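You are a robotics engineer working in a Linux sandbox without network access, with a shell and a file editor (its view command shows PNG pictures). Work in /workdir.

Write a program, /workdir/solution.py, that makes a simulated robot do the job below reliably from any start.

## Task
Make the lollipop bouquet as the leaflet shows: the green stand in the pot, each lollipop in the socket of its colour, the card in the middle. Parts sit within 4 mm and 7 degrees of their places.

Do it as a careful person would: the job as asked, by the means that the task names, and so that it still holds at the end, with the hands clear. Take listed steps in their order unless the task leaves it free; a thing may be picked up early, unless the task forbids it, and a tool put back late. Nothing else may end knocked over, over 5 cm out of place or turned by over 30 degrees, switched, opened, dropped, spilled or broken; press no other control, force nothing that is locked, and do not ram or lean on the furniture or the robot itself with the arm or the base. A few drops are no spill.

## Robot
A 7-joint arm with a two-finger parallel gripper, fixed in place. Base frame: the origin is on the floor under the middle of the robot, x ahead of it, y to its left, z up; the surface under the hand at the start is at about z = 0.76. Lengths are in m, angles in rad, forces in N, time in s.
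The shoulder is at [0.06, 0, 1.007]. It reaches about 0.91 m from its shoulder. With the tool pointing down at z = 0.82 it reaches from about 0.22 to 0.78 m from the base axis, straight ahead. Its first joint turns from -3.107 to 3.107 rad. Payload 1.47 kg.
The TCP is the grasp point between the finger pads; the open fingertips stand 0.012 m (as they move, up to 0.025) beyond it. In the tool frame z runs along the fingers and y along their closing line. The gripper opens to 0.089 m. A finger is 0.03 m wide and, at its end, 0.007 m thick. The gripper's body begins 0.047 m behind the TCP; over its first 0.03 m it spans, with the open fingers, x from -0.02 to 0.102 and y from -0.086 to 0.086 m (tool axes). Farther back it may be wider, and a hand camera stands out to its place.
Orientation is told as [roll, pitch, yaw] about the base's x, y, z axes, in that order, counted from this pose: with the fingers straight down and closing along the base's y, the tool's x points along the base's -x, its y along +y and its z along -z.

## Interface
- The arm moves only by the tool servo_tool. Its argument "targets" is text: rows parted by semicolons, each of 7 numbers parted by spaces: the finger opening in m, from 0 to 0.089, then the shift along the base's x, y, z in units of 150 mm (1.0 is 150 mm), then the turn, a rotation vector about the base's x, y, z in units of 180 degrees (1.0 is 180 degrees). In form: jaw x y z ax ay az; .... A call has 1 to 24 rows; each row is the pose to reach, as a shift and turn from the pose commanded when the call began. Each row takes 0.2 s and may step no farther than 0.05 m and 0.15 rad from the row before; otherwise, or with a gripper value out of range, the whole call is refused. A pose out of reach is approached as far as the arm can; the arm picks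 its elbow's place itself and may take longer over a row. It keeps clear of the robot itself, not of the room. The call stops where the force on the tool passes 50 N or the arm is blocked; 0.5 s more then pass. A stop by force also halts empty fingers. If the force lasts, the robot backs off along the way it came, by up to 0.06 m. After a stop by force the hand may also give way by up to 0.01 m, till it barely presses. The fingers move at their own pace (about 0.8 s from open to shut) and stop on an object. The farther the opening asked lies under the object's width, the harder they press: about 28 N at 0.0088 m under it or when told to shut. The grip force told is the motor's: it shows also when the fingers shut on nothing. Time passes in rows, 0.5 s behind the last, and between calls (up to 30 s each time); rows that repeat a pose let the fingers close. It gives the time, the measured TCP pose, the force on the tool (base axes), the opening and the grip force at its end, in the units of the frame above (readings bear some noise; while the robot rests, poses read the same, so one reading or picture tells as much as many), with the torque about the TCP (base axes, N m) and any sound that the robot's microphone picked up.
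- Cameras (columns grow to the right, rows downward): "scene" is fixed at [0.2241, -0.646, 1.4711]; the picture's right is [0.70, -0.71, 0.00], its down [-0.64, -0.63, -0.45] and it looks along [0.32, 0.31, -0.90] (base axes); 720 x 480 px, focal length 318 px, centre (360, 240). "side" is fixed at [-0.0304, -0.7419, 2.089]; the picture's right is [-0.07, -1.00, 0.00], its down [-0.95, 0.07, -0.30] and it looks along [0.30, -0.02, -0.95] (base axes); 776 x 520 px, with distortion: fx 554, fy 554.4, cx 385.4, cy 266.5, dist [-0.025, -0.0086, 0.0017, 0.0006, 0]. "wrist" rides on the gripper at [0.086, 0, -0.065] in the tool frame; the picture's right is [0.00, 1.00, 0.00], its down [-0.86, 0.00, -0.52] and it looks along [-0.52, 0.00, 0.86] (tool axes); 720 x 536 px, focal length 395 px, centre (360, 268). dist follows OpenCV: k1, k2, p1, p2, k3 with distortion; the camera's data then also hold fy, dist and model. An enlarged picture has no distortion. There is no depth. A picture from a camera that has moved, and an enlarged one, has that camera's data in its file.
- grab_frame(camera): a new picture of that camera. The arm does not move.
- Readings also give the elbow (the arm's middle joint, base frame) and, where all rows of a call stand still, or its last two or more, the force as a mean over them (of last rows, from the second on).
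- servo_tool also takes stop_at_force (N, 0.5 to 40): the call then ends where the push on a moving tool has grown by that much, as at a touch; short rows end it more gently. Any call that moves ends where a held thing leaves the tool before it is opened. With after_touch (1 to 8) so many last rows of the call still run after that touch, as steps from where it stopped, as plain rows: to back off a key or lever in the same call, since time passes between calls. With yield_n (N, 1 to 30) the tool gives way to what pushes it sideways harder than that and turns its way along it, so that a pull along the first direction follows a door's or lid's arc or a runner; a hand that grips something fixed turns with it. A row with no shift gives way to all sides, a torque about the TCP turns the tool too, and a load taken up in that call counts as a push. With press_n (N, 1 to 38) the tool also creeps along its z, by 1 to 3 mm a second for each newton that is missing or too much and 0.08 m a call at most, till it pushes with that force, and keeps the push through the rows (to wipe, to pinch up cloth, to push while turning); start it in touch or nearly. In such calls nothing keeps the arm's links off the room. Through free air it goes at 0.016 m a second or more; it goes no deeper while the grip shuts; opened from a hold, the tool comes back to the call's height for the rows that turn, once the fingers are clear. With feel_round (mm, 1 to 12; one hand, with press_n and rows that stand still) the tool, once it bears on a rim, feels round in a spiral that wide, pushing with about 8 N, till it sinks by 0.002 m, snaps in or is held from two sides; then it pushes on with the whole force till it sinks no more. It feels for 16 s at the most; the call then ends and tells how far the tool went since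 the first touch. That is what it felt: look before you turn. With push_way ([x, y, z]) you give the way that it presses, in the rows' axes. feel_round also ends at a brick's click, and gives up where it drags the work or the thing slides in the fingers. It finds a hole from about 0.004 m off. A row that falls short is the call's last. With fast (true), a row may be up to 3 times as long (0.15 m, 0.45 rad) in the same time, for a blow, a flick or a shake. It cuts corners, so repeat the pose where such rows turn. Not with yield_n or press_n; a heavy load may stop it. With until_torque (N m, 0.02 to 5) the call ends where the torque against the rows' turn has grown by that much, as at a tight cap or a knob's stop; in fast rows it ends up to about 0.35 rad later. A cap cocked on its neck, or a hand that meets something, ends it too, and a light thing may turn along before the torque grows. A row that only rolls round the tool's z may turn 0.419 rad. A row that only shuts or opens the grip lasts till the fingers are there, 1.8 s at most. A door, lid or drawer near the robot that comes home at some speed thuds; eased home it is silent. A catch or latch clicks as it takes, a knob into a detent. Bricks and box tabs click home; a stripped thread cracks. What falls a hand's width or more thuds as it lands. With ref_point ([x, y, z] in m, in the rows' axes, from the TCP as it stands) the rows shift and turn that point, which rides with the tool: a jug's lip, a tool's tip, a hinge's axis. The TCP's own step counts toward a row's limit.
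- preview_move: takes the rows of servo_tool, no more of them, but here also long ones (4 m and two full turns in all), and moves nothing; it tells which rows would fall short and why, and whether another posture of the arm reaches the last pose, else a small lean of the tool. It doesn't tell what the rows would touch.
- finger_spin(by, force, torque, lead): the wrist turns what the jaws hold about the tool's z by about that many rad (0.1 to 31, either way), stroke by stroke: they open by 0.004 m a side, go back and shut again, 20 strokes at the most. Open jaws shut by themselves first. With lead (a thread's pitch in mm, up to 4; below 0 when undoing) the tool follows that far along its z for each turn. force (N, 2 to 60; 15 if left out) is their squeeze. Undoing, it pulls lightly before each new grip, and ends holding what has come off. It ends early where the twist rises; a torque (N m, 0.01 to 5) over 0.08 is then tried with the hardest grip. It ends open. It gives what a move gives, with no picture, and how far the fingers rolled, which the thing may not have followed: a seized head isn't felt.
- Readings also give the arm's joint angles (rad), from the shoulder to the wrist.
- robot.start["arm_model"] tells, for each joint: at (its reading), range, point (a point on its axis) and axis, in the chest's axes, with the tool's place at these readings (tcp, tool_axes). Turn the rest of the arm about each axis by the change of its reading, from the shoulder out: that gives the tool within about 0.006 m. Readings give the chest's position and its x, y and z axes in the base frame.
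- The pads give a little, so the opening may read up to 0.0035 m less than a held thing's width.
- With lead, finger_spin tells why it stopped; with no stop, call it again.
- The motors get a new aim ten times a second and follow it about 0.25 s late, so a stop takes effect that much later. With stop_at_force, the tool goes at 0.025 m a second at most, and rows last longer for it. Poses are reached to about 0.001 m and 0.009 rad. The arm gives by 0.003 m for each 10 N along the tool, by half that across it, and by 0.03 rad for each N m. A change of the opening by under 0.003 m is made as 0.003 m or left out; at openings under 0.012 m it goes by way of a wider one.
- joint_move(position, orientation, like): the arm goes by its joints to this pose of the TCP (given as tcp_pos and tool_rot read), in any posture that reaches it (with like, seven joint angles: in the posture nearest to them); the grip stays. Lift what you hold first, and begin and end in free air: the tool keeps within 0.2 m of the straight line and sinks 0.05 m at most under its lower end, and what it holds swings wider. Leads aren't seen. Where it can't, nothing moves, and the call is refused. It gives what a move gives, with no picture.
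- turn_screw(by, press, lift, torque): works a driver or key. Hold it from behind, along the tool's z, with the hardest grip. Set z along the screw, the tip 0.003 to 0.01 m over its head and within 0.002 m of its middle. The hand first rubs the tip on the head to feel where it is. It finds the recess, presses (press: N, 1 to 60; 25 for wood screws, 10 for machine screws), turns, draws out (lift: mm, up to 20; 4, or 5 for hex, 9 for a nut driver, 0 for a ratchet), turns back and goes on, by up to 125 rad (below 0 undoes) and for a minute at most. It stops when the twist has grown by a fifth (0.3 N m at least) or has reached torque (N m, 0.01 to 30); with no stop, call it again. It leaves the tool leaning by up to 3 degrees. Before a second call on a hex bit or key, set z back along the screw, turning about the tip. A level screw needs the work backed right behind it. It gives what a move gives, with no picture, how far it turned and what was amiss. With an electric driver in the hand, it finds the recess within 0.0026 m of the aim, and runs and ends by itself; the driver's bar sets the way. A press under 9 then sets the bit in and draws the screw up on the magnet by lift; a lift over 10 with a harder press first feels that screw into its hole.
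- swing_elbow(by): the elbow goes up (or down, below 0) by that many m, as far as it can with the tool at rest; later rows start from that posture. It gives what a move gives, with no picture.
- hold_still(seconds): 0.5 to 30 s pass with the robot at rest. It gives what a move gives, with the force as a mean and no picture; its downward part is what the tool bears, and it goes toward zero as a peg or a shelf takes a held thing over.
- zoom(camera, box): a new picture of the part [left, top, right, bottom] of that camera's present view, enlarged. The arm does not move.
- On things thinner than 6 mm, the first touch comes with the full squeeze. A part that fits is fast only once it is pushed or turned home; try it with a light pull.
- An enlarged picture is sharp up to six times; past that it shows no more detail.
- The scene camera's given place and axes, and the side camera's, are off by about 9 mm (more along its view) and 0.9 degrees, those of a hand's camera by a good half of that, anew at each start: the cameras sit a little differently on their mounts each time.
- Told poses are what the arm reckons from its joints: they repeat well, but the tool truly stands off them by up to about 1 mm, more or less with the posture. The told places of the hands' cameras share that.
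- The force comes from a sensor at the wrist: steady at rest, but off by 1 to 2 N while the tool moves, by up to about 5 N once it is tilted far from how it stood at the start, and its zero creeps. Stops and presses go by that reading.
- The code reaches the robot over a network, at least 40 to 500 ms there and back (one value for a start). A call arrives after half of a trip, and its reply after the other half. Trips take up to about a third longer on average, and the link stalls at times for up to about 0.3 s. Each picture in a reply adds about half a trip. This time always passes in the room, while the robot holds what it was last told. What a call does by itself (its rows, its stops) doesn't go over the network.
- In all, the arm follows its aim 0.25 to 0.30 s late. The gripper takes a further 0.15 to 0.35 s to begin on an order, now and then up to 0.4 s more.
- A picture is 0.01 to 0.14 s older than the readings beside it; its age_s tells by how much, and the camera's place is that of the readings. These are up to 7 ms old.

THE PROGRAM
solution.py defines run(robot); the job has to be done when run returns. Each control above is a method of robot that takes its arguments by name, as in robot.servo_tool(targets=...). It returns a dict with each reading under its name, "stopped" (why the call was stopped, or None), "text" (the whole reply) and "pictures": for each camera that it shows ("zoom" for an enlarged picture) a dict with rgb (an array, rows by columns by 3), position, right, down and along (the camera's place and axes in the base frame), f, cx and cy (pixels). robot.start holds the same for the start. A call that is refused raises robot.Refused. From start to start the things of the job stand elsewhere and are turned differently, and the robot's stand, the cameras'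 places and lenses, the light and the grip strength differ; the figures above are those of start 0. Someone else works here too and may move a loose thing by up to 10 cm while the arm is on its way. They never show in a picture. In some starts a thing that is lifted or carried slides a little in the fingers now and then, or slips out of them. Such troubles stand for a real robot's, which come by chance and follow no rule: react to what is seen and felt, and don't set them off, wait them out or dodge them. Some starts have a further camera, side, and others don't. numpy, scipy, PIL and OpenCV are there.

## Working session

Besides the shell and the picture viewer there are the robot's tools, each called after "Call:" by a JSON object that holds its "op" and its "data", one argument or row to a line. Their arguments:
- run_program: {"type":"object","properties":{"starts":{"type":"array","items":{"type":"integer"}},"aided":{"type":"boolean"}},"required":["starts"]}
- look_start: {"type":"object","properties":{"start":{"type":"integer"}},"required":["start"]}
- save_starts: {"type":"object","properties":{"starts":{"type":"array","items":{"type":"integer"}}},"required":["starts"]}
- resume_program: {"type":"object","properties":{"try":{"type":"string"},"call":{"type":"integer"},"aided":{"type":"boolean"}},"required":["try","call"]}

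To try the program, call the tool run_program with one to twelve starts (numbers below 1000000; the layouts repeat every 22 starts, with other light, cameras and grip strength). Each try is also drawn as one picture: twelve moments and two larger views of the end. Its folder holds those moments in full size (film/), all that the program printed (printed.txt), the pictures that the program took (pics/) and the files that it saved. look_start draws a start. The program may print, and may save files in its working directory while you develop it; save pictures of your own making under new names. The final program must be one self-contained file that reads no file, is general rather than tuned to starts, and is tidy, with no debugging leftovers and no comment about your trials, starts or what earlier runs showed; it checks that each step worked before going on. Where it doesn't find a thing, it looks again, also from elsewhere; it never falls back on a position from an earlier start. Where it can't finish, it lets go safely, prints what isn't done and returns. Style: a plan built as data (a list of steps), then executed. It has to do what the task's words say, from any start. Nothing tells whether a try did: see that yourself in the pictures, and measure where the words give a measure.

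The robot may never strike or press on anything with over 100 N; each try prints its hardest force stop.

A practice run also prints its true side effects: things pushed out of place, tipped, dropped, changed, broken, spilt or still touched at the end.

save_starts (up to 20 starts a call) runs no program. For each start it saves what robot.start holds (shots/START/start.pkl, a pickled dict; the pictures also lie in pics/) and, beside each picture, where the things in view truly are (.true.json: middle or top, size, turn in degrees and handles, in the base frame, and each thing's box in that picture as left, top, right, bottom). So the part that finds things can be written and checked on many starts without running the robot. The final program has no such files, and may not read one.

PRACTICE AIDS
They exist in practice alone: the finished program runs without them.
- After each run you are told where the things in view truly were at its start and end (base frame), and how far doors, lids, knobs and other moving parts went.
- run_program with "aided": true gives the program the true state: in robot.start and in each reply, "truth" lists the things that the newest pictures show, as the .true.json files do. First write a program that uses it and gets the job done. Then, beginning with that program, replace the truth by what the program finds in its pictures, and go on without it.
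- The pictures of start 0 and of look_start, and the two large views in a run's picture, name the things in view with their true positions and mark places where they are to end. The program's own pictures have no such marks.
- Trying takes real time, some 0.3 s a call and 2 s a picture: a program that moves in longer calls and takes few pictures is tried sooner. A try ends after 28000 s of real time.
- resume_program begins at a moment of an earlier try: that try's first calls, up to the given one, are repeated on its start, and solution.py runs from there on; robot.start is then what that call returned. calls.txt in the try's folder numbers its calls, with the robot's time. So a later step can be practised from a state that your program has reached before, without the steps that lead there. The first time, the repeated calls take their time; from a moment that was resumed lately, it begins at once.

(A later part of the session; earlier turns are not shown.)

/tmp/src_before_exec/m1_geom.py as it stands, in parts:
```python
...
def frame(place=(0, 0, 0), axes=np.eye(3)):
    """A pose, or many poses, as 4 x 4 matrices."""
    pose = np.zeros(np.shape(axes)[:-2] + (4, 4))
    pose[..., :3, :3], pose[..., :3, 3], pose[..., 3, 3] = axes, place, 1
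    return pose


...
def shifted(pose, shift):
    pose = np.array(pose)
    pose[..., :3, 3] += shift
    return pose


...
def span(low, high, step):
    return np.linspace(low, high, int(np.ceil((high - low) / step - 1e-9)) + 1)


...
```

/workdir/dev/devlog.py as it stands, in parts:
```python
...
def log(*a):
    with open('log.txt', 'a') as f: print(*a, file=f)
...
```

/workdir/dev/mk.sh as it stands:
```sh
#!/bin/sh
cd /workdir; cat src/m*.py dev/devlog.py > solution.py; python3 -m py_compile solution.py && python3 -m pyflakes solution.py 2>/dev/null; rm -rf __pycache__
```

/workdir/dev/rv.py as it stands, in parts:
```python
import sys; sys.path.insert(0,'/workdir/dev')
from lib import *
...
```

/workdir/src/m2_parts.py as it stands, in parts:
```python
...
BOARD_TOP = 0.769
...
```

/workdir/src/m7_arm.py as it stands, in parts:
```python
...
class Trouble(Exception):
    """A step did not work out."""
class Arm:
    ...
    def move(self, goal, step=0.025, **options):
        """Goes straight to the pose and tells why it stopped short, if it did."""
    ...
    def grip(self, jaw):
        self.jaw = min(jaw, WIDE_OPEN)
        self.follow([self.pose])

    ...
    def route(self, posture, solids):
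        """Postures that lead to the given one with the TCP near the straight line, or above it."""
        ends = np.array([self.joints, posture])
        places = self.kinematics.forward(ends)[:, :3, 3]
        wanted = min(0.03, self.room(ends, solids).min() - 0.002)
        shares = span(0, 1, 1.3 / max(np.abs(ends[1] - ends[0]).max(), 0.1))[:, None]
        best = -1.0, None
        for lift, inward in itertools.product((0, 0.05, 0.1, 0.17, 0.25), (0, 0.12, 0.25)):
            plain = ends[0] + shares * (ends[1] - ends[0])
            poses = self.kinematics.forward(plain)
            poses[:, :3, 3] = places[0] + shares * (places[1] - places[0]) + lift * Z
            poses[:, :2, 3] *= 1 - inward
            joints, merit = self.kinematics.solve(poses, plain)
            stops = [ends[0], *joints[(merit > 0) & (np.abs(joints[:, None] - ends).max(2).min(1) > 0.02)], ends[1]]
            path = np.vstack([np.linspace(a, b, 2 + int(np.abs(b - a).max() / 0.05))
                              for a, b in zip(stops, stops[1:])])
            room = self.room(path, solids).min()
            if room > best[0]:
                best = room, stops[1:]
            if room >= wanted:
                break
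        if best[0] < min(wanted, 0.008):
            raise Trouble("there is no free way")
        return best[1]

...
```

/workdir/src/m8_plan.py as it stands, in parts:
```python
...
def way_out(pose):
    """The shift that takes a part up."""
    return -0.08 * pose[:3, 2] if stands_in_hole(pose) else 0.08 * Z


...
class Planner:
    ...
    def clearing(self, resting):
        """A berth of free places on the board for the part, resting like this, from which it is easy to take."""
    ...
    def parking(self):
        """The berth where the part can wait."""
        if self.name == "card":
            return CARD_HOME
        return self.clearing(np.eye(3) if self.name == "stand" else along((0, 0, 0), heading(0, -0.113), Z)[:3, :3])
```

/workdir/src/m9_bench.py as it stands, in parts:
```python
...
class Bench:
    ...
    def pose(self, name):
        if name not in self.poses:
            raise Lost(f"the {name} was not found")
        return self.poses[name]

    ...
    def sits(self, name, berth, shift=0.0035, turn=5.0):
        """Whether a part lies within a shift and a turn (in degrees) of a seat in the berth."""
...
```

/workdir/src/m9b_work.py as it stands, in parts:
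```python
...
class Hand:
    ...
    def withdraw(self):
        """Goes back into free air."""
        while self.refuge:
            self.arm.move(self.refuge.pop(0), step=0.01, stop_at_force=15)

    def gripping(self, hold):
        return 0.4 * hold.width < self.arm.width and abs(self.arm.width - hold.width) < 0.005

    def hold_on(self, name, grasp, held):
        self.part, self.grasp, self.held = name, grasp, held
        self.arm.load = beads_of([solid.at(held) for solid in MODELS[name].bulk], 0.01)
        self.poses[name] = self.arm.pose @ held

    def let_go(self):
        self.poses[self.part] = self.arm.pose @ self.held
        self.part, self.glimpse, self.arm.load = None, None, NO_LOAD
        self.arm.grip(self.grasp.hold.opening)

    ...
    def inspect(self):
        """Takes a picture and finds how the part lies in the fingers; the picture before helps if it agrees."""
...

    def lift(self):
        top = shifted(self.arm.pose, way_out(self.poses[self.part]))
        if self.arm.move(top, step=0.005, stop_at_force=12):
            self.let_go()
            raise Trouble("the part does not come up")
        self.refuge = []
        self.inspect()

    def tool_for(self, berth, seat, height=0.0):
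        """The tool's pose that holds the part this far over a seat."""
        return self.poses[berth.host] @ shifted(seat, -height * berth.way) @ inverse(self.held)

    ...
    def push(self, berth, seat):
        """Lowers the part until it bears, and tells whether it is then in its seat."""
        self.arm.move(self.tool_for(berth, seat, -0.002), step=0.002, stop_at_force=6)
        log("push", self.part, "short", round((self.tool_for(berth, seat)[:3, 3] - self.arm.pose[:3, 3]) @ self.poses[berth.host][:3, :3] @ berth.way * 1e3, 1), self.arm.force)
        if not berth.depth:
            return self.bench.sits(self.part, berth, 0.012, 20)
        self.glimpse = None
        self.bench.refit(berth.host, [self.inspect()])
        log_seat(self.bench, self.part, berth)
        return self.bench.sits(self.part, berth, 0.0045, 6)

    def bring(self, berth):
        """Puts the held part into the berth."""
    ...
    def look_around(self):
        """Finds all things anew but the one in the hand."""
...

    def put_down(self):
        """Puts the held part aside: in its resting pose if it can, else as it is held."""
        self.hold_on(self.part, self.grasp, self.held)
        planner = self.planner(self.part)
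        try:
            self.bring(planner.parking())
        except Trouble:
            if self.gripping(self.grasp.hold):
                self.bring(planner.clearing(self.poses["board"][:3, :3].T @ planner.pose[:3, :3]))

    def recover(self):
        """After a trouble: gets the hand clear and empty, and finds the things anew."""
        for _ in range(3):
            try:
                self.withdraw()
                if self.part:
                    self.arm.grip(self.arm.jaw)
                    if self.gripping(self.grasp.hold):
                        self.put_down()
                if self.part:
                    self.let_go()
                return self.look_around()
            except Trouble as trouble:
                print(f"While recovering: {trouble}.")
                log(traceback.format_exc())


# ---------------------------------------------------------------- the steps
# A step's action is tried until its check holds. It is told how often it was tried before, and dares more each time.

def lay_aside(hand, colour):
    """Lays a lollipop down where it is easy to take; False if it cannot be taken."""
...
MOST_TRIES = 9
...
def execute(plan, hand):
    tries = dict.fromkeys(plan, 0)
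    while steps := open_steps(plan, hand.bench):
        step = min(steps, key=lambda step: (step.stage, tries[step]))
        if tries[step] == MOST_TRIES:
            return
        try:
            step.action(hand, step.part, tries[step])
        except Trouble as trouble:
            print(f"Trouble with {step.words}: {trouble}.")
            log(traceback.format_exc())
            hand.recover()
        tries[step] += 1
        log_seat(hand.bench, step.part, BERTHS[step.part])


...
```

```bash
cd /workdir; grep -v '^    \.\|^jump off\|^  find\|^  guesses' runs/014_start0/log.txt | cut -c1-170 | head -260
```

```text
  picture 0
  picture 1
  picture 2
  picture 3
  picture 4
  picture 5
found holder [-190.     0.     0.2]
found card holder [239.4  60.    0.2]
found pot [30.6 53.9  0.5]
found stand [ 219.6 -110.1    0.2]
found card [241.4  62.9 160.3]
found red [ 82.9 -76.9  15. ]
found yellow [-429.9   80.3    5.8]
found blue [ 18.6 -80.6  15.6]
found orange [-316.7 -181.7    6.6]
found purple [-160.4 -113.4   15.3]
== carry stand pot 1 0.036 1.9 3.81
  picture 6
  refit stand 0.84 251 [-0.1  0.1 -0.1] [ 0.1 -0.3 -0.1] doubt [0.1 0.1 0.2 1.9 1.9 1.6]
  picture 7
  refit stand 0.84 471 [ 0.1 -0.1  0.3] [ 0.  -0.1 -0. ] doubt [0.1 0.1 0.1 1.4 1.3 1.1]
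  picture 8
  single 0.83 [ 7.3  0.  67.9] wide 0.83 [ 7.3  0.  67.9]
  held stand 0.83 184 at [ 7.3  0.  67.9] tip [ 7.3  0.  67.9] turn [-0.1  0.1  0.3]
  picture 9
  single 0.87 [ 7.2  0.1 68. ] wide 0.87 [ 7.2  0.1 68. ]
  held stand 0.85 368 at [ 7.2  0.1 67.9] tip [ 7.2  0.1 67.9] turn [-0. -0. -0.]
  refit pot 0.82 62 [ 0.5  0.5 -0.3] [ 0.   0.  -0.1] doubt [0.1 0.1 0.4 0.  0.  2.2]
  picture 10
  single 0.85 [ 7.2  0.  68. ] wide 0.85 [ 7.2  0.  68. ]
  held stand 0.86 368 at [ 7.2  0.  68. ] tip [ 7.2  0.  68. ] turn [ 0. -0. -0.]
  refit pot 0.78 56 [-0.1 -0.  -0. ] [ 0.  0. -0.] doubt [0.1 0.1 0.4 0.  0.  1.8]
push stand short -0.2 [0.4 0.1 1.6]
  picture 11
  single 0.89 [ 7.3  0.  68. ] wide 0.89 [ 7.3  0.  68. ]
  held stand 0.89 155 at [ 7.3  0.  68. ] tip [ 7.3  0.  68. ] turn [ 0.   0.1 -0. ]
  refit pot 0.73 74 [-0.3  0.  -0.3] [0. 0. 0.] doubt [0.1 0.1 0.1 0.  0.  1.6]
  seat stand [0.3 0.1 0. ] [ 0.  -0.2  0.1]
  picture 12
  refit stand 0.86 204 [0.5 0.2 0.1] [ 0.   0.  -0.3] doubt [0.1 0.1 0.2 2.  2.  2. ]
  seat stand [0.7 0.3 0.2] [ 0.  -0.1 -0.2]
plan red 0 3.91
== carry red stand 0 0.046 2.0 3.91
  picture 13
  refit red 0.84 118 [-3.  -0.1  0.1] [-0.1  0.1 -0. ] doubt [0.6 0.1 0.1 1.8 5.2 0. ]
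  picture 14
  refit red 0.81 236 [-0.7 -0.   0.1] [ 0.   0.4 -0. ] doubt [0.4 0.1 0.1 1.1 3.6 0. ]
  picture 15
  single 0.84 [50.  49.7 99.5] wide 0.84 [50.  49.7 99.5]
  held red 0.84 112 at [-6.1 -0.1 16.3] tip [50.  49.7 99.5] turn [-2.  -2.2  1.5]
  picture 16
  single 0.8 [48.9 50.  99.9] wide 0.8 [48.9 50.  99.9]
  held red 0.75 224 at [-5.6 -0.  15.9] tip [49.8 49.9 99.5] turn [-0.1 -0.5  0. ]
  refit stand 0.89 200 [ 1.1 -1.3  0.2] [-0.1  0.  -0. ] doubt [0.2 0.1 0.3 2.1 2.4 1.9]
  picture 17
  single 0.85 [48.8 50.  99.9] wide 0.85 [48.8 50.  99.9]
  held red 0.82 226 at [-5.4 -0.  15.7] tip [48.9 50.  99.9] turn [-0.1 -0.7  0.1]
  refit stand 0.88 208 [-0.3 -0.   0.1] [-0.1 -0.  -0. ] doubt [0.2 0.1 0.1 1.7 1.9 1.5]
push red short -0.2 [0.  1.  3.5]
  picture 18
  single 0.82 [49.1 50.1 99.7] wide 0.83 [49.1 50.1 99.7]
  held red 0.82 88 at [-5.5 -0.  15.7] tip [49.1 50.1 99.7] turn [-0.   0.2  0. ]
  refit stand 0.86 210 [0.3 0.8 0. ] [0.1 0.  0.2] doubt [0.2 0.1 0.1 1.5 1.7 1.4]
  seat red [0.5 0.1 0.1] [0.1 0.1 0.4]
  picture 19
  refit red 0.82 94 [-0.8 -3.3 -0.2] [-2.   1.1  0. ] doubt [0.5 0.1 0.2 2.7 8.1 0. ]
  seat red [ 0.7 -1.2 -0.1] [-1.9  1.2  0.4]
plan yellow 0 None
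  seat yellow [-153.3  392.3  228.8] [18.6 95.4 -3.1]
plan blue 0 0.74
  seat blue [190.5   4.6 156.5] [16.4 66.9 -2.4]
plan orange 0 3.17
== carry orange stand 0 0.046 1.44 3.17
  picture 20
  refit orange 0.91 120 [-0.4  0.2  0.4] [ 0.1  0.2 -0. ] doubt [0.6 0.1 0.1 1.7 5.2 0. ]
  picture 21
  refit orange 0.88 241 [-0.  -0.  -0.2] [0. 0. 0.] doubt [0.4 0.1 0.  1.  3.3 0. ]
Traceback (most recent call last):
  File "solution.py", line 1715, in execute
    step.action(hand, step.part, tries[step])
    ~~~~~~~~~~~^^^^^^^^^^^^^^^^^^^^^^^^^^^^^^
  File "solution.py", line 1662, in place_lollipop
    hand.carry(colour, delivery, berth)
    ~~~~~~~~~~^^^^^^^^^^^^^^^^^^^^^^^^^
  File "solution.py", line 1577, in carry
    self.lift()
    ~~~~~~~~~^^
  File "solution.py", line 1519, in lift
    raise Trouble("the part does not come up")
<run_path>.Trouble: the part does not come up

  picture 22
  picture 23
  picture 24
  picture 25
  picture 26
  picture 27
found holder [-189.9    0.1    0. ]
found card holder [239.5  59.8   0.3]
found pot [30.7 53.9  0.7]
found stand [31.1 54.4 50.6]
found card [241.8  62.9 160.5]
found red [ 31.1  -3.5 164.8]
found yellow [-429.6   80.4    6.3]
found blue [ 18.5 -80.7  16.1]
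found orange [-314.1 -185.6    6.3]
found purple [-160.4 -113.6   15.4]
  seat orange [-114.6 -388.1  100.7] [ 8.1 98.6  1.4]
plan purple 0 3.83
== carry purple stand 0 0.046 1.93 3.83
  picture 28
  refit purple 0.85 119 [-2.4 -0.1  1.2] [-0.   0.7  0. ] doubt [0.6 0.1 0.1 1.7 4.8 0. ]
  picture 29
  refit purple 0.84 239 [-0.8 -0.2  0. ] [-0.1  0.4 -0. ] doubt [0.4 0.1 0.1 1.1 3.  0. ]
  picture 30
  single 0.88 [ 47.   23.5 110. ] wide 0.88 [ 47.   23.5 110. ]
  held purple 0.88 120 at [-6.  -0.  14.2] tip [ 47.   23.5 110. ] turn [-0.2 -0.8  0.1]
  picture 31
  single 0.87 [ 46.8  23.7 110.1] wide 0.87 [ 46.8  23.7 110.1]
  held purple 0.87 240 at [-6.1 -0.  14.3] tip [ 46.9  23.6 110.1] turn [-0.  0.  0.]
  refit stand 0.84 114 [ 1.   0.9 -0.3] [-0.   0.1 -0. ] doubt [0.1 0.5 0.5 3.3 2.9 3.8]
  picture 32
  single 0.88 [ 47.   23.6 110. ] wide 0.88 [ 47.   23.6 110. ]
  held purple 0.87 240 at [-6.2 -0.  14.4] tip [ 46.9  23.6 110.1] turn [-0.   0.1  0. ]
  refit stand 0.87 127 [-0.3  0.   0.1] [-0.  -0.1 -0. ] doubt [0.1 0.3 0.3 2.9 2.4 2.2]
push purple short -0.2 [1.5 1.6 2.5]
  picture 33
  single 0.86 [ 48.5  23.8 109.3] wide 0.86 [ 48.5  23.8 109.3]
  held purple 0.86 96 at [-6.3 -0.  14.5] tip [ 48.5  23.8 109.3] turn [-0.1  1.   0. ]
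  refit stand 0.88 158 [0.1 0.1 0.1] [-0.  -0.1 -0. ] doubt [0.1 0.2 0.1 2.4 1.8 1.8]
  seat purple [ 0.1 -0.4  0.3] [0.  0.7 0.1]
  picture 34
  refit purple 0.89 94 [0.4 3.  0.4] [1.6 0.  0. ] doubt [0.5 0.1 0.2 2.2 8.5 0. ]
  seat purple [0.5 1.1 0.7] [1.6 0.8 0.1]
plan yellow 1 None
== carry yellow board 0 0.046 2.0 3.82
  picture 35
  refit yellow 0.89 80 [ 0.1 -0.2 -0.6] [0.1 0.5 0. ] doubt [0.7 0.1 0.1 3.5 8.7 0. ]
  picture 36
  refit yellow 0.84 152 [-0.   0.2 -0. ] [0.1 0.3 0. ] doubt [0.4 0.1 0.1 2.8 6.1 0. ]
  picture 37
  single 0.79 [-90.2  23.3 -56.7] wide 0.79 [-90.2  23.4 -56.7]
  held yellow 0.79 69 at [-8.5 -0.1 16.2] tip [-90.2  23.3 -56.7] turn [ 0.1 -0.1 -0.1]
refused it found no way there; nothing moved
  picture 38
  single 0.72 [-90.8  26.6 -55.6] wide 0.73 [-90.6  27.4 -55.5]
  held yellow 0.72 70 at [-8. -0. 15.] tip [-90.8  26.6 -55.6] turn [ 1.2  1.2 -1.2]
push yellow short -1.0 [0.4 0.6 2.5]
  picture 39
  single 0.71 [-88.6  27.4 -57.6] wide 0.72 [-88.4  27.7 -57.8]
  held yellow 0.72 138 at [-7.8 -0.  14.9] tip [-89.7  27.6 -56.4] turn [ 0.3 -0.6 -0.4]
push yellow short -0.8 [0.5 0.6 2.3]
  picture 40
  single 0.73 [-87.9  27.8 -58.4] wide 0.73 [-87.8  27.8 -58.5]
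  held yellow 0.72 138 at [-7.8 -0.  14.9] tip [-88.   27.9 -58.2] turn [ 0.1 -1.3 -0.1]
push yellow short -0.7 [-0.1  1.8  4.2]
  picture 41
  single 0.71 [-85.3  28.2 -60.9] wide 0.71 [-85.2  28.4 -61. ]
  held yellow 0.71 138 at [-7.8  0.  14.9] tip [-86.8  28.2 -59.4] turn [ 0.1 -0.9 -0.1]
push yellow short -0.6 [0.1 1.1 2.9]
  picture 42
  single 0.72 [-85.   28.2 -61.3] wide 0.72 [-84.9  28.2 -61.3]
  held yellow 0.72 136 at [-7.9 -0.  14.9] tip [-85.1  28.2 -61.2] turn [ 0.  -1.3 -0.1]
push yellow short -0.9 [0.5 1.2 3.1]
Traceback (most recent call last):
  File "solution.py", line 1715, in execute
    step.action(hand, step.part, tries[step])
    ~~~~~~~~~~~^^^^^^^^^^^^^^^^^^^^^^^^^^^^^^
  File "solution.py", line 1664, in place_lollipop
    elif tries and not lay_aside(hand, colour) and tries > 2 and not make_room(hand, colour):
                       ~~~~~~~~~^^^^^^^^^^^^^^
  File "solution.py", line 1625, in lay_aside
    hand.carry(colour, delivery, berth)
    ~~~~~~~~~~^^^^^^^^^^^^^^^^^^^^^^^^^
  File "solution.py", line 1578, in carry
    self.bring(berth)
    ~~~~~~~~~~^^^^^^^
  File "solution.py", line 1572, in bring
    raise Trouble(f"the {name} does not go in")
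<run_path>.Trouble: the yellow does not go in

  picture 43
  single 0.71 [-83.2  29.2 -62.6] wide 0.7 [-83.1  29.6 -62.6]
  held yellow 0.71 136 at [-7.9 -0.  15. ] tip [-84.6  28.4 -61.6] turn [ 0.1 -0.4 -0.1]
push yellow short -0.7 [1.1 0.4 1.8]
  picture 44
  single 0.71 [-82.6  29.3 -63.2] wide 0.71 [-82.3  29.7 -63.3]
  held yellow 0.71 136 at [-8.  -0.  15.1] tip [-82.6  29.6 -63. ] turn [ 0.5 -1.3 -0.5]
push yellow short -1.0 [ 0.7 -0.9  1.1]
  picture 45
  single 0.73 [-81.5  29.7 -64.1] wide 0.73 [-81.5  29.7 -64.1]
  held yellow 0.72 136 at [-8.  -0.  15.1] tip [-81.8  29.7 -63.8] turn [ 0.  -0.6 -0. ]
push yellow short -1.0 [ 2.4 -1.2  2.2]
  picture 46
  single 0.72 [-80.8  30.1 -64.6] wide 0.72 [-80.8  30.2 -64.5]
  held yellow 0.72 136 at [-8.1 -0.  15.1] tip [-80.9  30.1 -64.5] turn [ 0.2 -0.6 -0.1]
push yellow short -1.1 [0.6 1.1 2.3]
  picture 47
  single 0.73 [-79.3  30.5 -65.8] wide 0.73 [-79.3  30.6 -65.8]
  held yellow 0.71 136 at [-8.1 -0.  15.1] tip [-80.2  30.4 -65.1] turn [ 0.1 -0.5 -0.1]
push yellow short -1.1 [0.7 1.2 2. ]
  picture 48
  single 0.73 [-78.5  30.6 -66.5] wide 0.74 [-78.4  30.8 -66.5]
  held yellow 0.73 136 at [-8.1 -0.1 15. ] tip [-78.9  30.6 -66.2] turn [ 0.1 -0.9 -0.1]
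push yellow short -1.0 [0.3 0.6 2.5]
Traceback (most recent call last):
  File "solution.py", line 1715, in execute
    step.action(hand, step.part, tries[step])
    ~~~~~~~~~~~^^^^^^^^^^^^^^^^^^^^^^^^^^^^^^
  File "solution.py", line 1664, in place_lollipop
    elif tries and not lay_aside(hand, colour) and tries > 2 and not make_room(hand, colour):
                       ~~~~~~~~~^^^^^^^^^^^^^^
  File "solution.py", line 1625, in lay_aside
    hand.carry(colour, delivery, berth)
    ~~~~~~~~~~^^^^^^^^^^^^^^^^^^^^^^^^^
  File "solution.py", line 1578, in carry
    self.bring(berth)
    ~~~~~~~~~~^^^^^^^
  File "solution.py", line 1572, in bring
    raise Trouble(f"the {name} does not go in")
<run_path>.Trouble: the yellow does not go in

During handling of the above exception, another exception occurred:

Traceback (most recent call last):
  File "solution.py", line 1594, in put_down
    self.bring(planner.parking())
    ~~~~~~~~~~^^^^^^^^^^^^^^^^^^^
  File "solution.py", line 1572, in bring
    raise Trouble(f"the {name} does not go in")
<run_path>.Trouble: the yellow does not go in

During handling of the above exception, another exception occurred:

Traceback (most recent call last):
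  File "solution.py", line 1607, in recover
    self.put_down()
    ~~~~~~~~~~~~~^^
  File "solution.py", line 1597, in put_down
    self.bring(planner.clearing(self.poses["board"][:3, :3].T @ planner.pose[:3, :3]))
    ~~~~~~~~~~^^^^^^^^^^^^^^^^^^^^^^^^^^^^^^^^^^^^^^^^^^^^^^^^^^^^^^^^^^^^^^^^^^^^^^^^
  File "solution.py", line 1566, in bring
    if self.aim(berth, delivery.seat) and self.push(berth, delivery.seat):
       ~~~~~~~~^^^^^^^^^^^^^^^^^^^^^^
  File "solution.py", line 1531, in aim
    view = self.inspect()
  File "solution.py", line 1465, in inspect
    raise Lost(f"the {self.part} left the fingers")
<run_path>.Lost: the yellow left the fingers

  picture 49
  picture 50
  picture 51
  picture 52
  picture 53
  picture 54
found holder [-189.9    0.     0.3]
found card holder [239.4  59.8   0.8]
found pot [30.8 54.   0.9]
found stand [31.3 54.5 50.9]
```

View /workdir/runs/014_start0/film.png

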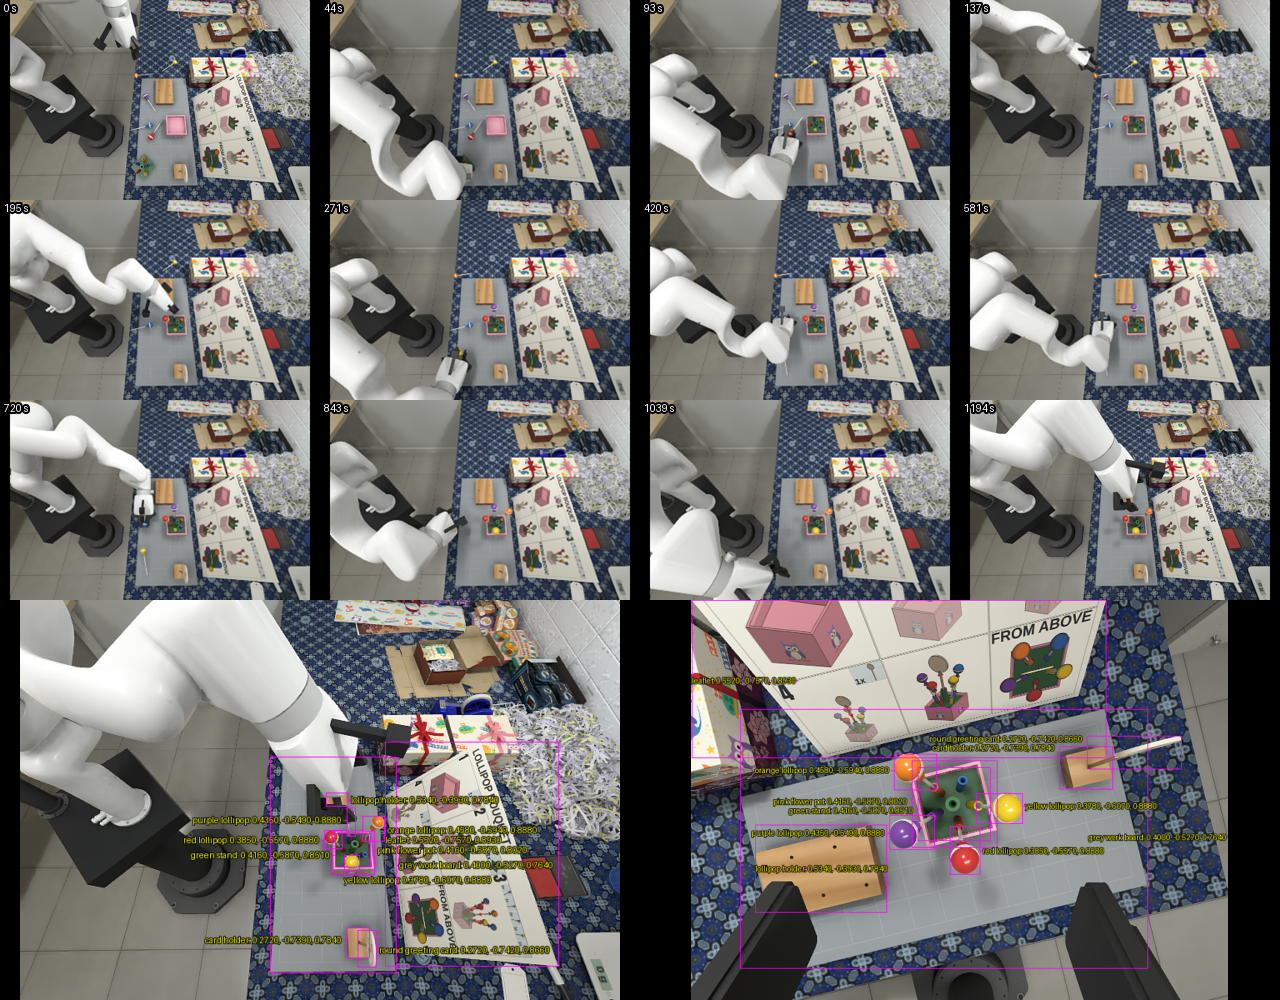

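```bash
cd /workdir; L=runs/014_start0/log.txt; n=$(grep -n 'picture 21$' $L | cut -d: -f1); sed -n "$((n-3)),$((n+9))p" $L | cut -c1-260; echo ......; n=$(grep -n 'picture 48$' $L | cut -d: -f1); sed -n "$((n)),$((n+20))p" $L | cut -c1-260; echo .....; grep -v '^jump off\|^  find\|^  guesses\|^  File\|^    [~^a-z]\|^$\|^Trace\|^During' $L | awk '/== carry blue/{f=1} f' | cut -c1-200 | head -50
```

```text
  picture 20
  refit orange 0.91 120 [-0.4  0.2  0.4] [ 0.1  0.2 -0. ] doubt [0.6 0.1 0.1 1.7 5.2 0. ]
    . 124.7 [ 491.2 -169.5  826.9] 0.0455 0.1 [1.1 0.3 0.2]  
  picture 21
  refit orange 0.88 241 [-0.  -0.  -0.2] [0. 0. 0.] doubt [0.4 0.1 0.  1.  3.3 0. ]
    . 126.5 [ 492.1 -169.1  814. ] 0.0455 0.1 [1.4 0.  0.1]  
    . 129.1 [ 491.8 -170.7  790.6] 0.0455 0.1 [1.3 0.6 0.4]  
    . 130.6 [ 491.8 -170.6  790.8] 0.03 28.0 [1.2 0.8 0.6]  
    . 133.6 [ 491.6 -170.6  853.1] 0.0175 0.1 [1.4 0.3 0.2] stopped in row 13: the held thing left the tool; the commanded pose is now the measured one 
    . 135.2 [ 491.5 -170.5  852.8] 0.0455 0.1 [ 1.2  0.3 -0.1]  
Traceback (most recent call last):
  File "solution.py", line 1715, in execute
    step.action(hand, step.part, tries[step])
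......
  picture 48
  single 0.73 [-78.5  30.6 -66.5] wide 0.74 [-78.4  30.8 -66.5]
  held yellow 0.73 136 at [-8.1 -0.1 15. ] tip [-78.9  30.6 -66.2] turn [ 0.1 -0.9 -0.1]
    . 329.6 [ 215.5 -551.9  804.4] 0.0305 27.5 [ 1.   0.  -0.2]  
    . 331.3 [ 216.6 -552.1  798.4] 0.0305 28.3 [0.3 0.6 2.5]  
push yellow short -1.0 [0.3 0.6 2.5]
    . 333.0 [ 216.1 -552.1  823.8] 0.018 0.1 [ 1.3  0.  -0.5] stopped in row 3: the held thing left the tool; the commanded pose is now the measured one 
    . 334.1 [ 190.5 -565.9  853.9] 0.018 0.1 [ 1.3 -0.1 -0.4]  
jump off by 0.03 
Traceback (most recent call last):
  File "solution.py", line 1715, in execute
    step.action(hand, step.part, tries[step])
    ~~~~~~~~~~~^^^^^^^^^^^^^^^^^^^^^^^^^^^^^^
  File "solution.py", line 1664, in place_lollipop
    elif tries and not lay_aside(hand, colour) and tries > 2 and not make_room(hand, colour):
                       ~~~~~~~~~^^^^^^^^^^^^^^
  File "solution.py", line 1625, in lay_aside
    hand.carry(colour, delivery, berth)
    ~~~~~~~~~~^^^^^^^^^^^^^^^^^^^^^^^^^
  File "solution.py", line 1578, in carry
    self.bring(berth)
.....
== carry blue board 0 0.046 2.0 3.91
    . 366.9 [ 329.1 -376.8 1043.7] 0.046 0.0 [ 1.   0.2 -0.5]  
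    . 369.1 [ 323.6 -479.5  881.2] 0.046 0.2 [ 1.4  0.5 -0.3]  
  picture 55
  refit blue 0.79 79 [-1.7 -0.7  0.8] [-0.4  1.6  0. ] doubt [0.7 0.1 0.2 4.1 8.8 0. ]
    . 372.3 [ 323.3 -479.3  834.2] 0.046 0.0 [ 1.3  0.2 -0.4]  
  picture 56
  refit blue 0.81 152 [-0.9  0.1  0.2] [0.1 0.8 0. ] doubt [0.4 0.1 0.1 3.  6.  0. ]
    . 374.2 [ 323.2 -479.2  822.7] 0.046 0.0 [ 1.8  0.3 -0.4]  
    . 377.0 [ 323.5 -479.2  797.7] 0.046 0.1 [ 1.4  0.2 -0.5]  
    . 378.5 [ 323.5 -479.1  797.9] 0.0305 28.5 [ 1.5  0.3 -0.4]  
    . 382.7 [ 323.4 -478.4  877.9] 0.0305 27.9 [ 1.5 -0.1 -0.9]  
  picture 57
  single 0.78 [-96.6   0.3 -50.9] wide 0.78 [-96.6   0.3 -50.8]
  held blue 0.78 68 at [-6.5 -0.1 15.7] tip [-96.6   0.3 -50.9] turn [ 0.1  0.8 -0.1]
    . 384.4 [ 284.4 -421.4  877.7] 0.0305 27.9 [ 1.6 -0.2 -0.5]  
    . 387.5 [ 277.3 -400.6  861. ] 0.0305 28.4 [ 1.1  0.  -0.4]  
    . 388.7 [ 315.5 -455.9  860.9] 0.0305 28.0 [ 0.9  0.  -0.8]  
  picture 58
  single 0.78 [-96.4   0.1 -51.1] wide 0.78 [-96.5   0.1 -51.1]
  held blue 0.77 136 at [-6.4 -0.1 15.6] tip [-96.4   0.1 -51.1] turn [-0.  -0.1  0.1]
    . 392.6 [ 331.1 -439.3  804.7] 0.0305 28.2 [ 0.8 -0.4 -0.5]  
    . 394.4 [ 331.4 -439.6  798.2] 0.0305 27.8 [ 0.2 -0.6  2.2]  
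push blue short -1.8 [ 0.2 -0.6  2.2]
    . 396.8 [ 332.1 -438.8  834.5] 0.0305 28.3 [ 1.  -0.2 -0.5]  
    . 397.9 [ 314.6 -455.5  860.7] 0.0305 27.8 [ 0.9 -0.1 -0.7]  
  picture 59
  single 0.79 [-94.4   0.1 -53.8] wide 0.79 [-94.3   0.1 -53.9]
  held blue 0.75 136 at [-6.4 -0.2 15.5] tip [-95.1   0.2 -52.8] turn [ 0.1 -1.1 -0.1]
    . 401.8 [ 332.1 -439.6  804. ] 0.0305 27.8 [ 0.7 -0.3 -0.6]  
    . 403.5 [ 331.6 -439.7  798.8] 0.0305 28.2 [ 0.9 -0.3  0.4]  
push blue short -1.0 [ 0.9 -0.3  0.4]
    . 405.9 [ 331.5 -438.9  834.1] 0.0305 27.9 [ 0.8 -0.1 -0.5]  
    . 407.0 [ 314.5 -455.9  859.7] 0.0305 28.2 [ 0.9 -0.1 -1. ]  
  picture 60
  single 0.79 [-93.8   0.2 -54.5] wide 0.79 [-93.8   0.2 -54.5]
  held blue 0.78 138 at [-6.4 -0.2 15.5] tip [-94.    0.  -54.3] turn [-0.1 -1.   0.1]
    . 410.9 [ 331.7 -439.6  804.6] 0.0305 27.9 [ 1.  -0.4 -0.5]  
    . 412.6 [ 331.3 -439.6  798.1] 0.0305 28.3 [ 1.8 -0.6  0.3]  
push blue short -1.7 [ 1.8 -0.6  0.3]
    . 415.1 [ 331.2 -439.4  834.4] 0.0305 27.2 [ 0.9 -0.2 -0.9]  
    . 416.1 [ 314.6 -456.5  859.9] 0.0305 27.9 [ 1.1 -0.3 -0.5]  
  picture 61
  single 0.78 [-92.1  -0.1 -56.6] wide 0.78 [-92.1  -0.1 -56.6]
  held blue 0.77 138 at [-6.4 -0.2 15.5] tip [-92.7  -0.  -55.8] turn [-0. -1.  0.]
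    . 420.1 [ 331.2 -439.9  804.4] 0.0305 28.1 [ 0.7 -0.4 -0.7]  
    . 421.8 [ 331.2 -440.   798.1] 0.0305 28.1 [ 1.4 -0.4  0.5]  
push blue short -1.5 [ 1.4 -0.4  0.5]
    . 424.2 [ 330.7 -439.5  833.7] 0.0305 28.0 [ 0.6 -0.6 -0.6]  
    . 425.3 [ 314.1 -457.6  859.2] 0.0305 27.7 [ 0.8  0.  -0.7]  
```

```bash
cd /workdir; L=runs/014_start0/log.txt; grep -n '^    \.' $L | awk -F']' '{ if (length($3)>3) print }' | cut -c1-260 | awk 'NR<=6 || !/touch|grew/' | head -40
```

```text
195:    . 133.6 [ 491.6 -170.6  853.1] 0.0175 0.1 [1.4 0.3 0.2] stopped in row 13: the held thing left the tool; the commanded pose is now the measured one 
462:    . 333.0 [ 216.1 -552.1  823.8] 0.018 0.1 [ 1.3  0.  -0.5] stopped in row 3: the held thing left the tool; the commanded pose is now the measured one 
956:    . 657.1 [ 357.  -413.   797.6] 0.0288 27.6 [ 0.8 -0.7 -0.5] stopped in row 5: the force on the tool changed by as much as was asked; the commanded pose now lies on the row's line, as far along as the tool got 
```

```bash
cd /workdir; L=runs/014_start0/log.txt; grep -v '^jump off\|^  find\|^  guesses\|^  File\|^    [~^a-z]\|^$\|^Trace\|^During\|single' $L | awk '/ 641\.| 642\.| 643\.| 644\.| 645\./{f=1} f' | cut -c1-170 | head -60; echo; grep -n "^== \|^plan\|^  seat\|^push" $L | tail -32 | cut -c1-120; grep -n "left the\|thud" runs/014_start0/calls.txt | head
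```

```text
    . 641.2 [ 297.  -381.5  851.2] 0.0288 27.2 [ 0.8 -1.  -1.1]  
    . 642.5 [ 337.1 -433.2  851.1] 0.0288 27.2 [ 0.7 -0.6 -1.2]  
  picture 83
  held blue 0.79 66 at [-6.2 -0.1 15.8] tip [-79.9   1.1 -68.6] turn [-0.2  1.8  0.2]
    . 646.2 [ 356.7 -413.8  802.5] 0.0288 27.4 [ 0.7 -0.9 -1.1]  
    . 648.0 [ 357.6 -413.2  797.6] 0.0288 27.5 [ 0.8 -0.2  2.1]  
push blue short -0.7 [ 0.8 -0.2  2.1]
    . 650.4 [ 357.6 -412.7  832.3] 0.0288 27.0 [ 0.8 -0.9 -1.1]  
    . 651.4 [ 337.8 -433.1  853.4] 0.0288 27.6 [ 1.3 -0.6 -1.3]  
  picture 84
  held blue 0.78 132 at [-6.2 -0.1 15.8] tip [-79.6   0.9 -68.8] turn [-0.1 -0.2  0.1]
    . 655.2 [ 357.2 -413.1  802.9] 0.0288 27.5 [ 0.7 -1.  -0.9]  
    . 657.1 [ 357.  -413.   797.6] 0.0288 27.6 [ 0.8 -0.7 -0.5] stopped in row 5: the force on the tool changed by as much as was asked; the commanded pose now lies on th
push blue short -0.7 [ 0.8 -0.7 -0.5]
    . 659.5 [ 358.2 -413.3  832.9] 0.0288 26.9 [ 0.8 -0.8 -0.9]  
    . 660.6 [ 337.3 -432.6  853.4] 0.0288 27.3 [ 1.  -0.9 -1. ]  
  picture 85
  held blue 0.78 132 at [-6.2 -0.1 15.8] tip [-79.1   0.6 -69.2] turn [-0.1 -0.3  0.1]
    . 664.3 [ 357.3 -413.5  803. ] 0.0288 26.6 [ 0.6 -1.  -1. ]  
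    . 666.1 [ 357.3 -413.9  797.5] 0.0288 26.9 [ 0.8 -0.5  2.1]  
push blue short -0.8 [ 0.8 -0.5  2.1]
    . 668.5 [ 357.4 -413.6  832.2] 0.0288 27.4 [ 1.  -0.7 -1.1]  
    . 669.5 [ 337.4 -433.4  853. ] 0.0288 26.5 [ 0.9 -1.1 -0.3]  
  picture 86
  held blue 0.77 132 at [-6.2 -0.1 15.8] tip [-78.7   0.4 -69.6] turn [-0.1 -0.3  0.1]
    . 673.3 [ 357.6 -413.8  803.1] 0.0288 27.5 [ 0.9 -1.1 -0.8]  
    . 675.0 [ 356.9 -413.3  797.4] 0.0288 27.6 [ 0.7 -0.2  2. ]  
push blue short -0.8 [ 0.7 -0.2  2. ]
    . 677.4 [ 357.5 -413.   831.6] 0.0288 26.8 [ 0.9 -1.  -0.9]  
    . 678.5 [ 337.  -433.   852.8] 0.0288 26.8 [ 0.8 -0.9 -0.8]  
  picture 87
  held blue 0.78 132 at [-6.2 -0.1 15.8] tip [-78.4   0.3 -69.9] turn [-0.  -0.2  0. ]
    . 682.2 [ 357.9 -414.   802.7] 0.0288 26.9 [ 0.8 -0.7 -0.8]  
    . 683.9 [ 357.3 -413.3  797.5] 0.0288 27.2 [ 1.  -0.1  2.1]  
push blue short -0.7 [ 1.  -0.1  2.1]
    . 686.4 [ 357.1 -413.2  832.1] 0.0288 27.0 [ 0.8 -0.8 -0.8]  
    . 687.6 [ 308.8 -462.3  852.3] 0.0288 27.2 [ 1.  -1.1 -0.9]  
  picture 88
  held blue 0.76 132 at [-6.2 -0.1 15.8] tip [-77.8   0.4 -70.3] turn [ 0.  -0.4 -0. ]
    . 691.4 [ 329.3 -442.   802.6] 0.0288 27.5 [ 0.7 -1.2 -1. ]  
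    . 693.1 [ 328.9 -442.3  797.3] 0.0288 26.8 [ 0.8 -0.8  2.3]  
push blue short -0.8 [ 0.8 -0.8  2.3]
    . 695.5 [ 328.5 -441.8  832.2] 0.0288 27.3 [ 0.8 -1.1 -1. ]  
    . 696.9 [ 288.8 -389.1  832.8] 0.0288 26.9 [ 0.8 -1.2 -0.7]  
    . 699.3 [ 290.8 -387.5  837.9] 0.0288 27.2 [ 0.5 -0.7 -1.1]  
    . 701.7 [ 292.7 -386.6  842.4] 0.0288 27.3 [ 0.4 -0.9 -1.1]  
    . 703.9 [ 293.8 -384.4  846.7] 0.0288 26.7 [ 0.7 -0.8 -1.3]  
    . 706.4 [ 295.2 -383.5  853. ] 0.0288 27.5 [ 1.2 -1.  -1.2]  
    . 707.6 [ 335.5 -435.7  851.6] 0.0288 27.1 [ 1.1 -0.9 -1.6]  
  picture 89
  held blue 0.74 132 at [-6.1 -0.1 15.7] tip [-77.2   0.6 -70.8] turn [ 0.  -0.3 -0. ]
    . 711.3 [ 314.4 -456.1  802.7] 0.0288 27.3 [ 1.6 -1.2 -1.5]  
    . 713.0 [ 314.8 -456.1  797.2] 0.0288 27.1 [ 1.3 -1.1  2. ]  
push blue short -0.7 [ 1.3 -1.1  2. ]
    . 715.4 [ 314.9 -455.8  831.2] 0.0288 27.3 [ 1.4 -1.1 -1.4]  
    . 716.5 [ 336.  -435.2  851.8] 0.0288 27.2 [ 1.3 -1.2 -1.2]  
  picture 90
  held blue 0.73 132 at [-5.9 -0.  15.7] tip [-76.4  -0.3 -71.4] turn [-0.4 -0.4  0.3]
    . 720.2 [ 313.8 -455.3  802.4] 0.0288 27.1 [ 1.3 -1.5 -1.2]  
    . 722.0 [ 315.  -456.6  797.4] 0.0288 26.7 [ 0.7 -0.4  2.5]  

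806:push blue short -1.3 [ 0.9 -1.   0.3]
815:push blue short -1.6 [ 0.9 -0.8  0.5]
824:push blue short -1.5 [ 0.8 -0.9  0.3]
833:push blue short -1.4 [ 0.2 -0.3  0.8]
842:push blue short -1.5 [ 1.1 -1.8  1.7]
851:push blue short -1.0 [ 0.6 -0.4  1.9]
860:push blue short -1.1 [ 0.8 -0.1  1.9]
869:push blue short -0.7 [1.  0.  0.6]
888:push blue short -0.6 [1.8 0.6 1.7]
948:push blue short -0.7 [ 0.8 -0.2  2.1]
957:push blue short -0.7 [ 0.8 -0.7 -0.5]
966:push blue short -0.8 [ 0.8 -0.5  2.1]
975:push blue short -0.8 [ 0.7 -0.2  2. ]
984:push blue short -0.7 [ 1.  -0.1  2.1]
993:push blue short -0.8 [ 0.8 -0.8  2.3]
1012:push blue short -0.7 [ 1.3 -1.1  2. ]
1021:push blue short -0.3 [ 0.7 -0.4  2.5]
1030:push blue short -0.5 [0.5 0.2 3.4]
1039:push blue short -0.4 [ 1.3 -0.9  1.6]
1080:  seat blue [ 125.4 -166.3  110.2] [-13.5  73.3  -4. ]
1081:plan orange 1 2.54
1082:== carry orange stand 0 0.046 1.42 2.54
1125:push orange short -0.2 [0.9 0.5 2.6]
1130:  seat orange [-0.  -0.4  0.2] [-0.2  0.5  0.1]
1135:  seat orange [ 0.4 -0.6 -0.5] [-0.5  1.7  0.1]
1136:plan yellow 2 3.79
1137:== carry yellow stand 0 0.046 2.0 3.79
1176:push yellow short -0.2 [ 0.2 -0.7  2.2]
1181:  seat yellow [-0.5 -0.4  0. ] [-0.8  0.  -0.5]
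1186:  seat yellow [-0.2 -0.6  0.6] [-0.6 -0.6 -0.5]
1187:plan blue 2 3.24
1188:== carry blue stand 0 0.046 2.0 3.24
```

```bash
cd /workdir; L=runs/014_start0/log.txt; sed -n '1030,1046p;1066,1080p;1187,1195p' $L | cut -c1-170; grep "^found blue" $L
```

```text
push blue short -0.5 [0.5 0.2 3.4]
    . 733.3 [ 315.1 -456.1  831.1] 0.0288 27.8 [ 1.1 -1.2 -1.6]  
    . 734.4 [ 335.9 -435.   851.3] 0.0288 27.0 [ 1.1 -1.1 -1.4]  
jump off by 0.01 
  picture 92
  single 0.76 [-74.7  -0.  -72.8] wide 0.76 [-74.6   0.  -72.8]
  held blue 0.76 132 at [-5.9 -0.  15.6] tip [-74.9   0.  -72.6] turn [ 0.1 -0.4 -0.1]
    . 738.1 [ 314.8 -455.9  801.3] 0.0288 26.9 [ 1.4 -1.1 -1.7]  
    . 739.6 [ 314.9 -456.4  797. ] 0.0288 26.6 [ 1.3 -0.9  1.6]  
push blue short -0.4 [ 1.3 -0.9  1.6]
Traceback (most recent call last):
  File "solution.py", line 1715, in execute
    step.action(hand, step.part, tries[step])
    ~~~~~~~~~~~^^^^^^^^^^^^^^^^^^^^^^^^^^^^^^
  File "solution.py", line 1664, in place_lollipop
    elif tries and not lay_aside(hand, colour) and tries > 2 and not make_room(hand, colour):
                       ~~~~~~~~~^^^^^^^^^^^^^^

During handling of the above exception, another exception occurred:

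Traceback (most recent call last):
  File "solution.py", line 1607, in recover
    self.put_down()
    ~~~~~~~~~~~~~^^
  File "solution.py", line 1597, in put_down
    self.bring(planner.clearing(self.poses["board"][:3, :3].T @ planner.pose[:3, :3]))
    ~~~~~~~~~~^^^^^^^^^^^^^^^^^^^^^^^^^^^^^^^^^^^^^^^^^^^^^^^^^^^^^^^^^^^^^^^^^^^^^^^^
  File "solution.py", line 1572, in bring
    raise Trouble(f"the {name} does not go in")
<run_path>.Trouble: the blue does not go in

  seat blue [ 125.4 -166.3  110.2] [-13.5  73.3  -4. ]
plan blue 2 3.24
== carry blue stand 0 0.046 2.0 3.24
    . 837.2 [ 302.2 -622.7  969.4] 0.0465 0.0 [ 1.2 -1.1 -0.3]  
    . 838.6 [ 265.2 -548.6  969.9] 0.0465 0.0 [ 0.9 -1.2 -0.4]  
jump off by 0.02 
    . 840.7 [ 271.4 -496.2  958.3] 0.0465 0.2 [ 0.8 -1.1 -0.3]  
jump off by 0.03 
    . 842.7 [ 277.7 -443.8  945.5] 0.0465 0.1 [ 0.7 -1.1 -0.2]  
jump off by 0.02 
found blue [ 18.6 -80.6  15.6]
found blue [ 18.5 -80.7  16.1]
found blue [ 18.2 -80.6  16.6]
found blue None
found blue None
found blue None
found blue None
found blue None
found blue None
found blue None
found blue None
found blue None
found blue None
found blue None
found blue None
found blue None
found blue None
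```

```bash
cd /workdir; cat > dev/ed.py <<'EOF'
def sub(path, old, new):
    path='/workdir/src/'+path
    s=open(path).read(); assert s.count(old)==1,(path,old,s.count(old)); open(path,'w').write(s.replace(old,new))
def between(path, a, b, new):
    path='/workdir/src/'+path
    s=open(path).read(); assert s.count(a)==1,(a,s.count(a)); i=s.index(a); j=s.index(b,i) if b else len(s); open(path,'w').write(s[:i]+new+s[j:])
EOF
python3 - <<'EOF'
import sys; sys.path.insert(0,'/workdir/dev')
from ed import *
sub('m7_arm.py','''        shares = span(0, 1, 1.3 / max(np.abs(ends[1] - ends[0]).max(), 0.1))[:, None]
        best = -1.0, None
        for lift, inward in itertools.product((0, 0.05, 0.1, 0.17, 0.25), (0, 0.12, 0.25)):
''','''        stride, drawback = (0.9, 2.0) if len(self.load) else (1.5, 0.3)
        shares = span(0, 1, stride / max(np.abs(ends[1] - ends[0]).max(), 0.1))[:, None]
        detours = itertools.product((0, 0.025, 0.05, 0.08, 0.12, 0.18, 0.25), (0, 0.06, 0.12, 0.25))
        best = -1.0, None
        for lift, inward in sorted(detours, key=lambda detour: detour[0] + drawback * detour[1]):
''')
between('m9b_work.py','    def lift(self):','    def tool_for','''    def lift(self):
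        top = shifted(self.arm.pose, way_out(self.poses[self.part]))
        if self.arm.move(top, step=0.005, stop_at_force=12) and self.gripping(self.grasp.hold):
            self.arm.move(self.refuge[-1] @ frame() if False else start, step=0.005, stop_at_force=6)
            self.let_go()
            raise Trouble("the part does not come up")
        self.refuge = []
        self.inspect()

'''.replace('self.refuge[-1] @ frame() if False else start','start').replace("        top = shifted(self.arm.pose, way_out(self.poses[self.part]))\n","        start = self.arm.pose\n        top = shifted(start, way_out(self.poses[self.part]))\n"))
sub('m9b_work.py','''        if not berth.depth:
            return self.bench.sits(self.part, berth, 0.012, 20)
''','''        if not berth.depth:
            self.hold_on(self.part, self.grasp, self.held)
            return self.bench.sits(self.part, berth, 0.012, 20)
''')
between('m9b_work.py','    def put_down(self):','# ---------------------------------------------------------------- the steps','''    def put_down(self):
        """Puts the held part aside: at rest if it can, else as it is held, else right below."""
        self.hold_on(self.part, self.grasp, self.held)
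        planner = self.planner(self.part)
        as_held = self.poses["board"][:3, :3].T @ planner.pose[:3, :3]
        for berth in (planner.parking(), planner.clearing(as_held)):
            try:
                return self.bring(berth)
            except Trouble:
                log(traceback.format_exc())
                if not self.gripping(self.grasp.hold):
                    return self.let_go()
        top = self.arm.pose
        self.arm.move(shifted(top, (BOARD_TOP - top[2, 3]) * Z), step=0.005, stop_at_force=4)
        self.let_go()
        self.refuge = [top]

    def recover(self):
        """After a trouble: gets the hand empty and clear, and finds the things anew."""
        self.withdraw()
        if self.part:
            self.arm.grip(self.arm.jaw)
            self.put_down() if self.gripping(self.grasp.hold) else self.let_go()
        try:
            self.look_around()
        except Trouble as trouble:
            print(f"Trouble while looking around: {trouble}.")
            log(traceback.format_exc())


''')
sub('m9b_work.py','''            self.put_down() if self.gripping(self.grasp.hold) else self.let_go()
''','''            if self.gripping(self.grasp.hold):
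                self.put_down()
            else:
                self.let_go()
''')
sub('m9b_work.py','''        tries[step] += 1
''','''        tries[step] += 1 if step.part in hand.poses else 3
''')
sub('m9b_work.py','if tries[step] == MOST_TRIES:','if tries[step] >= MOST_TRIES:')
EOF
dev/mk.sh
```

```text
(no output)
```

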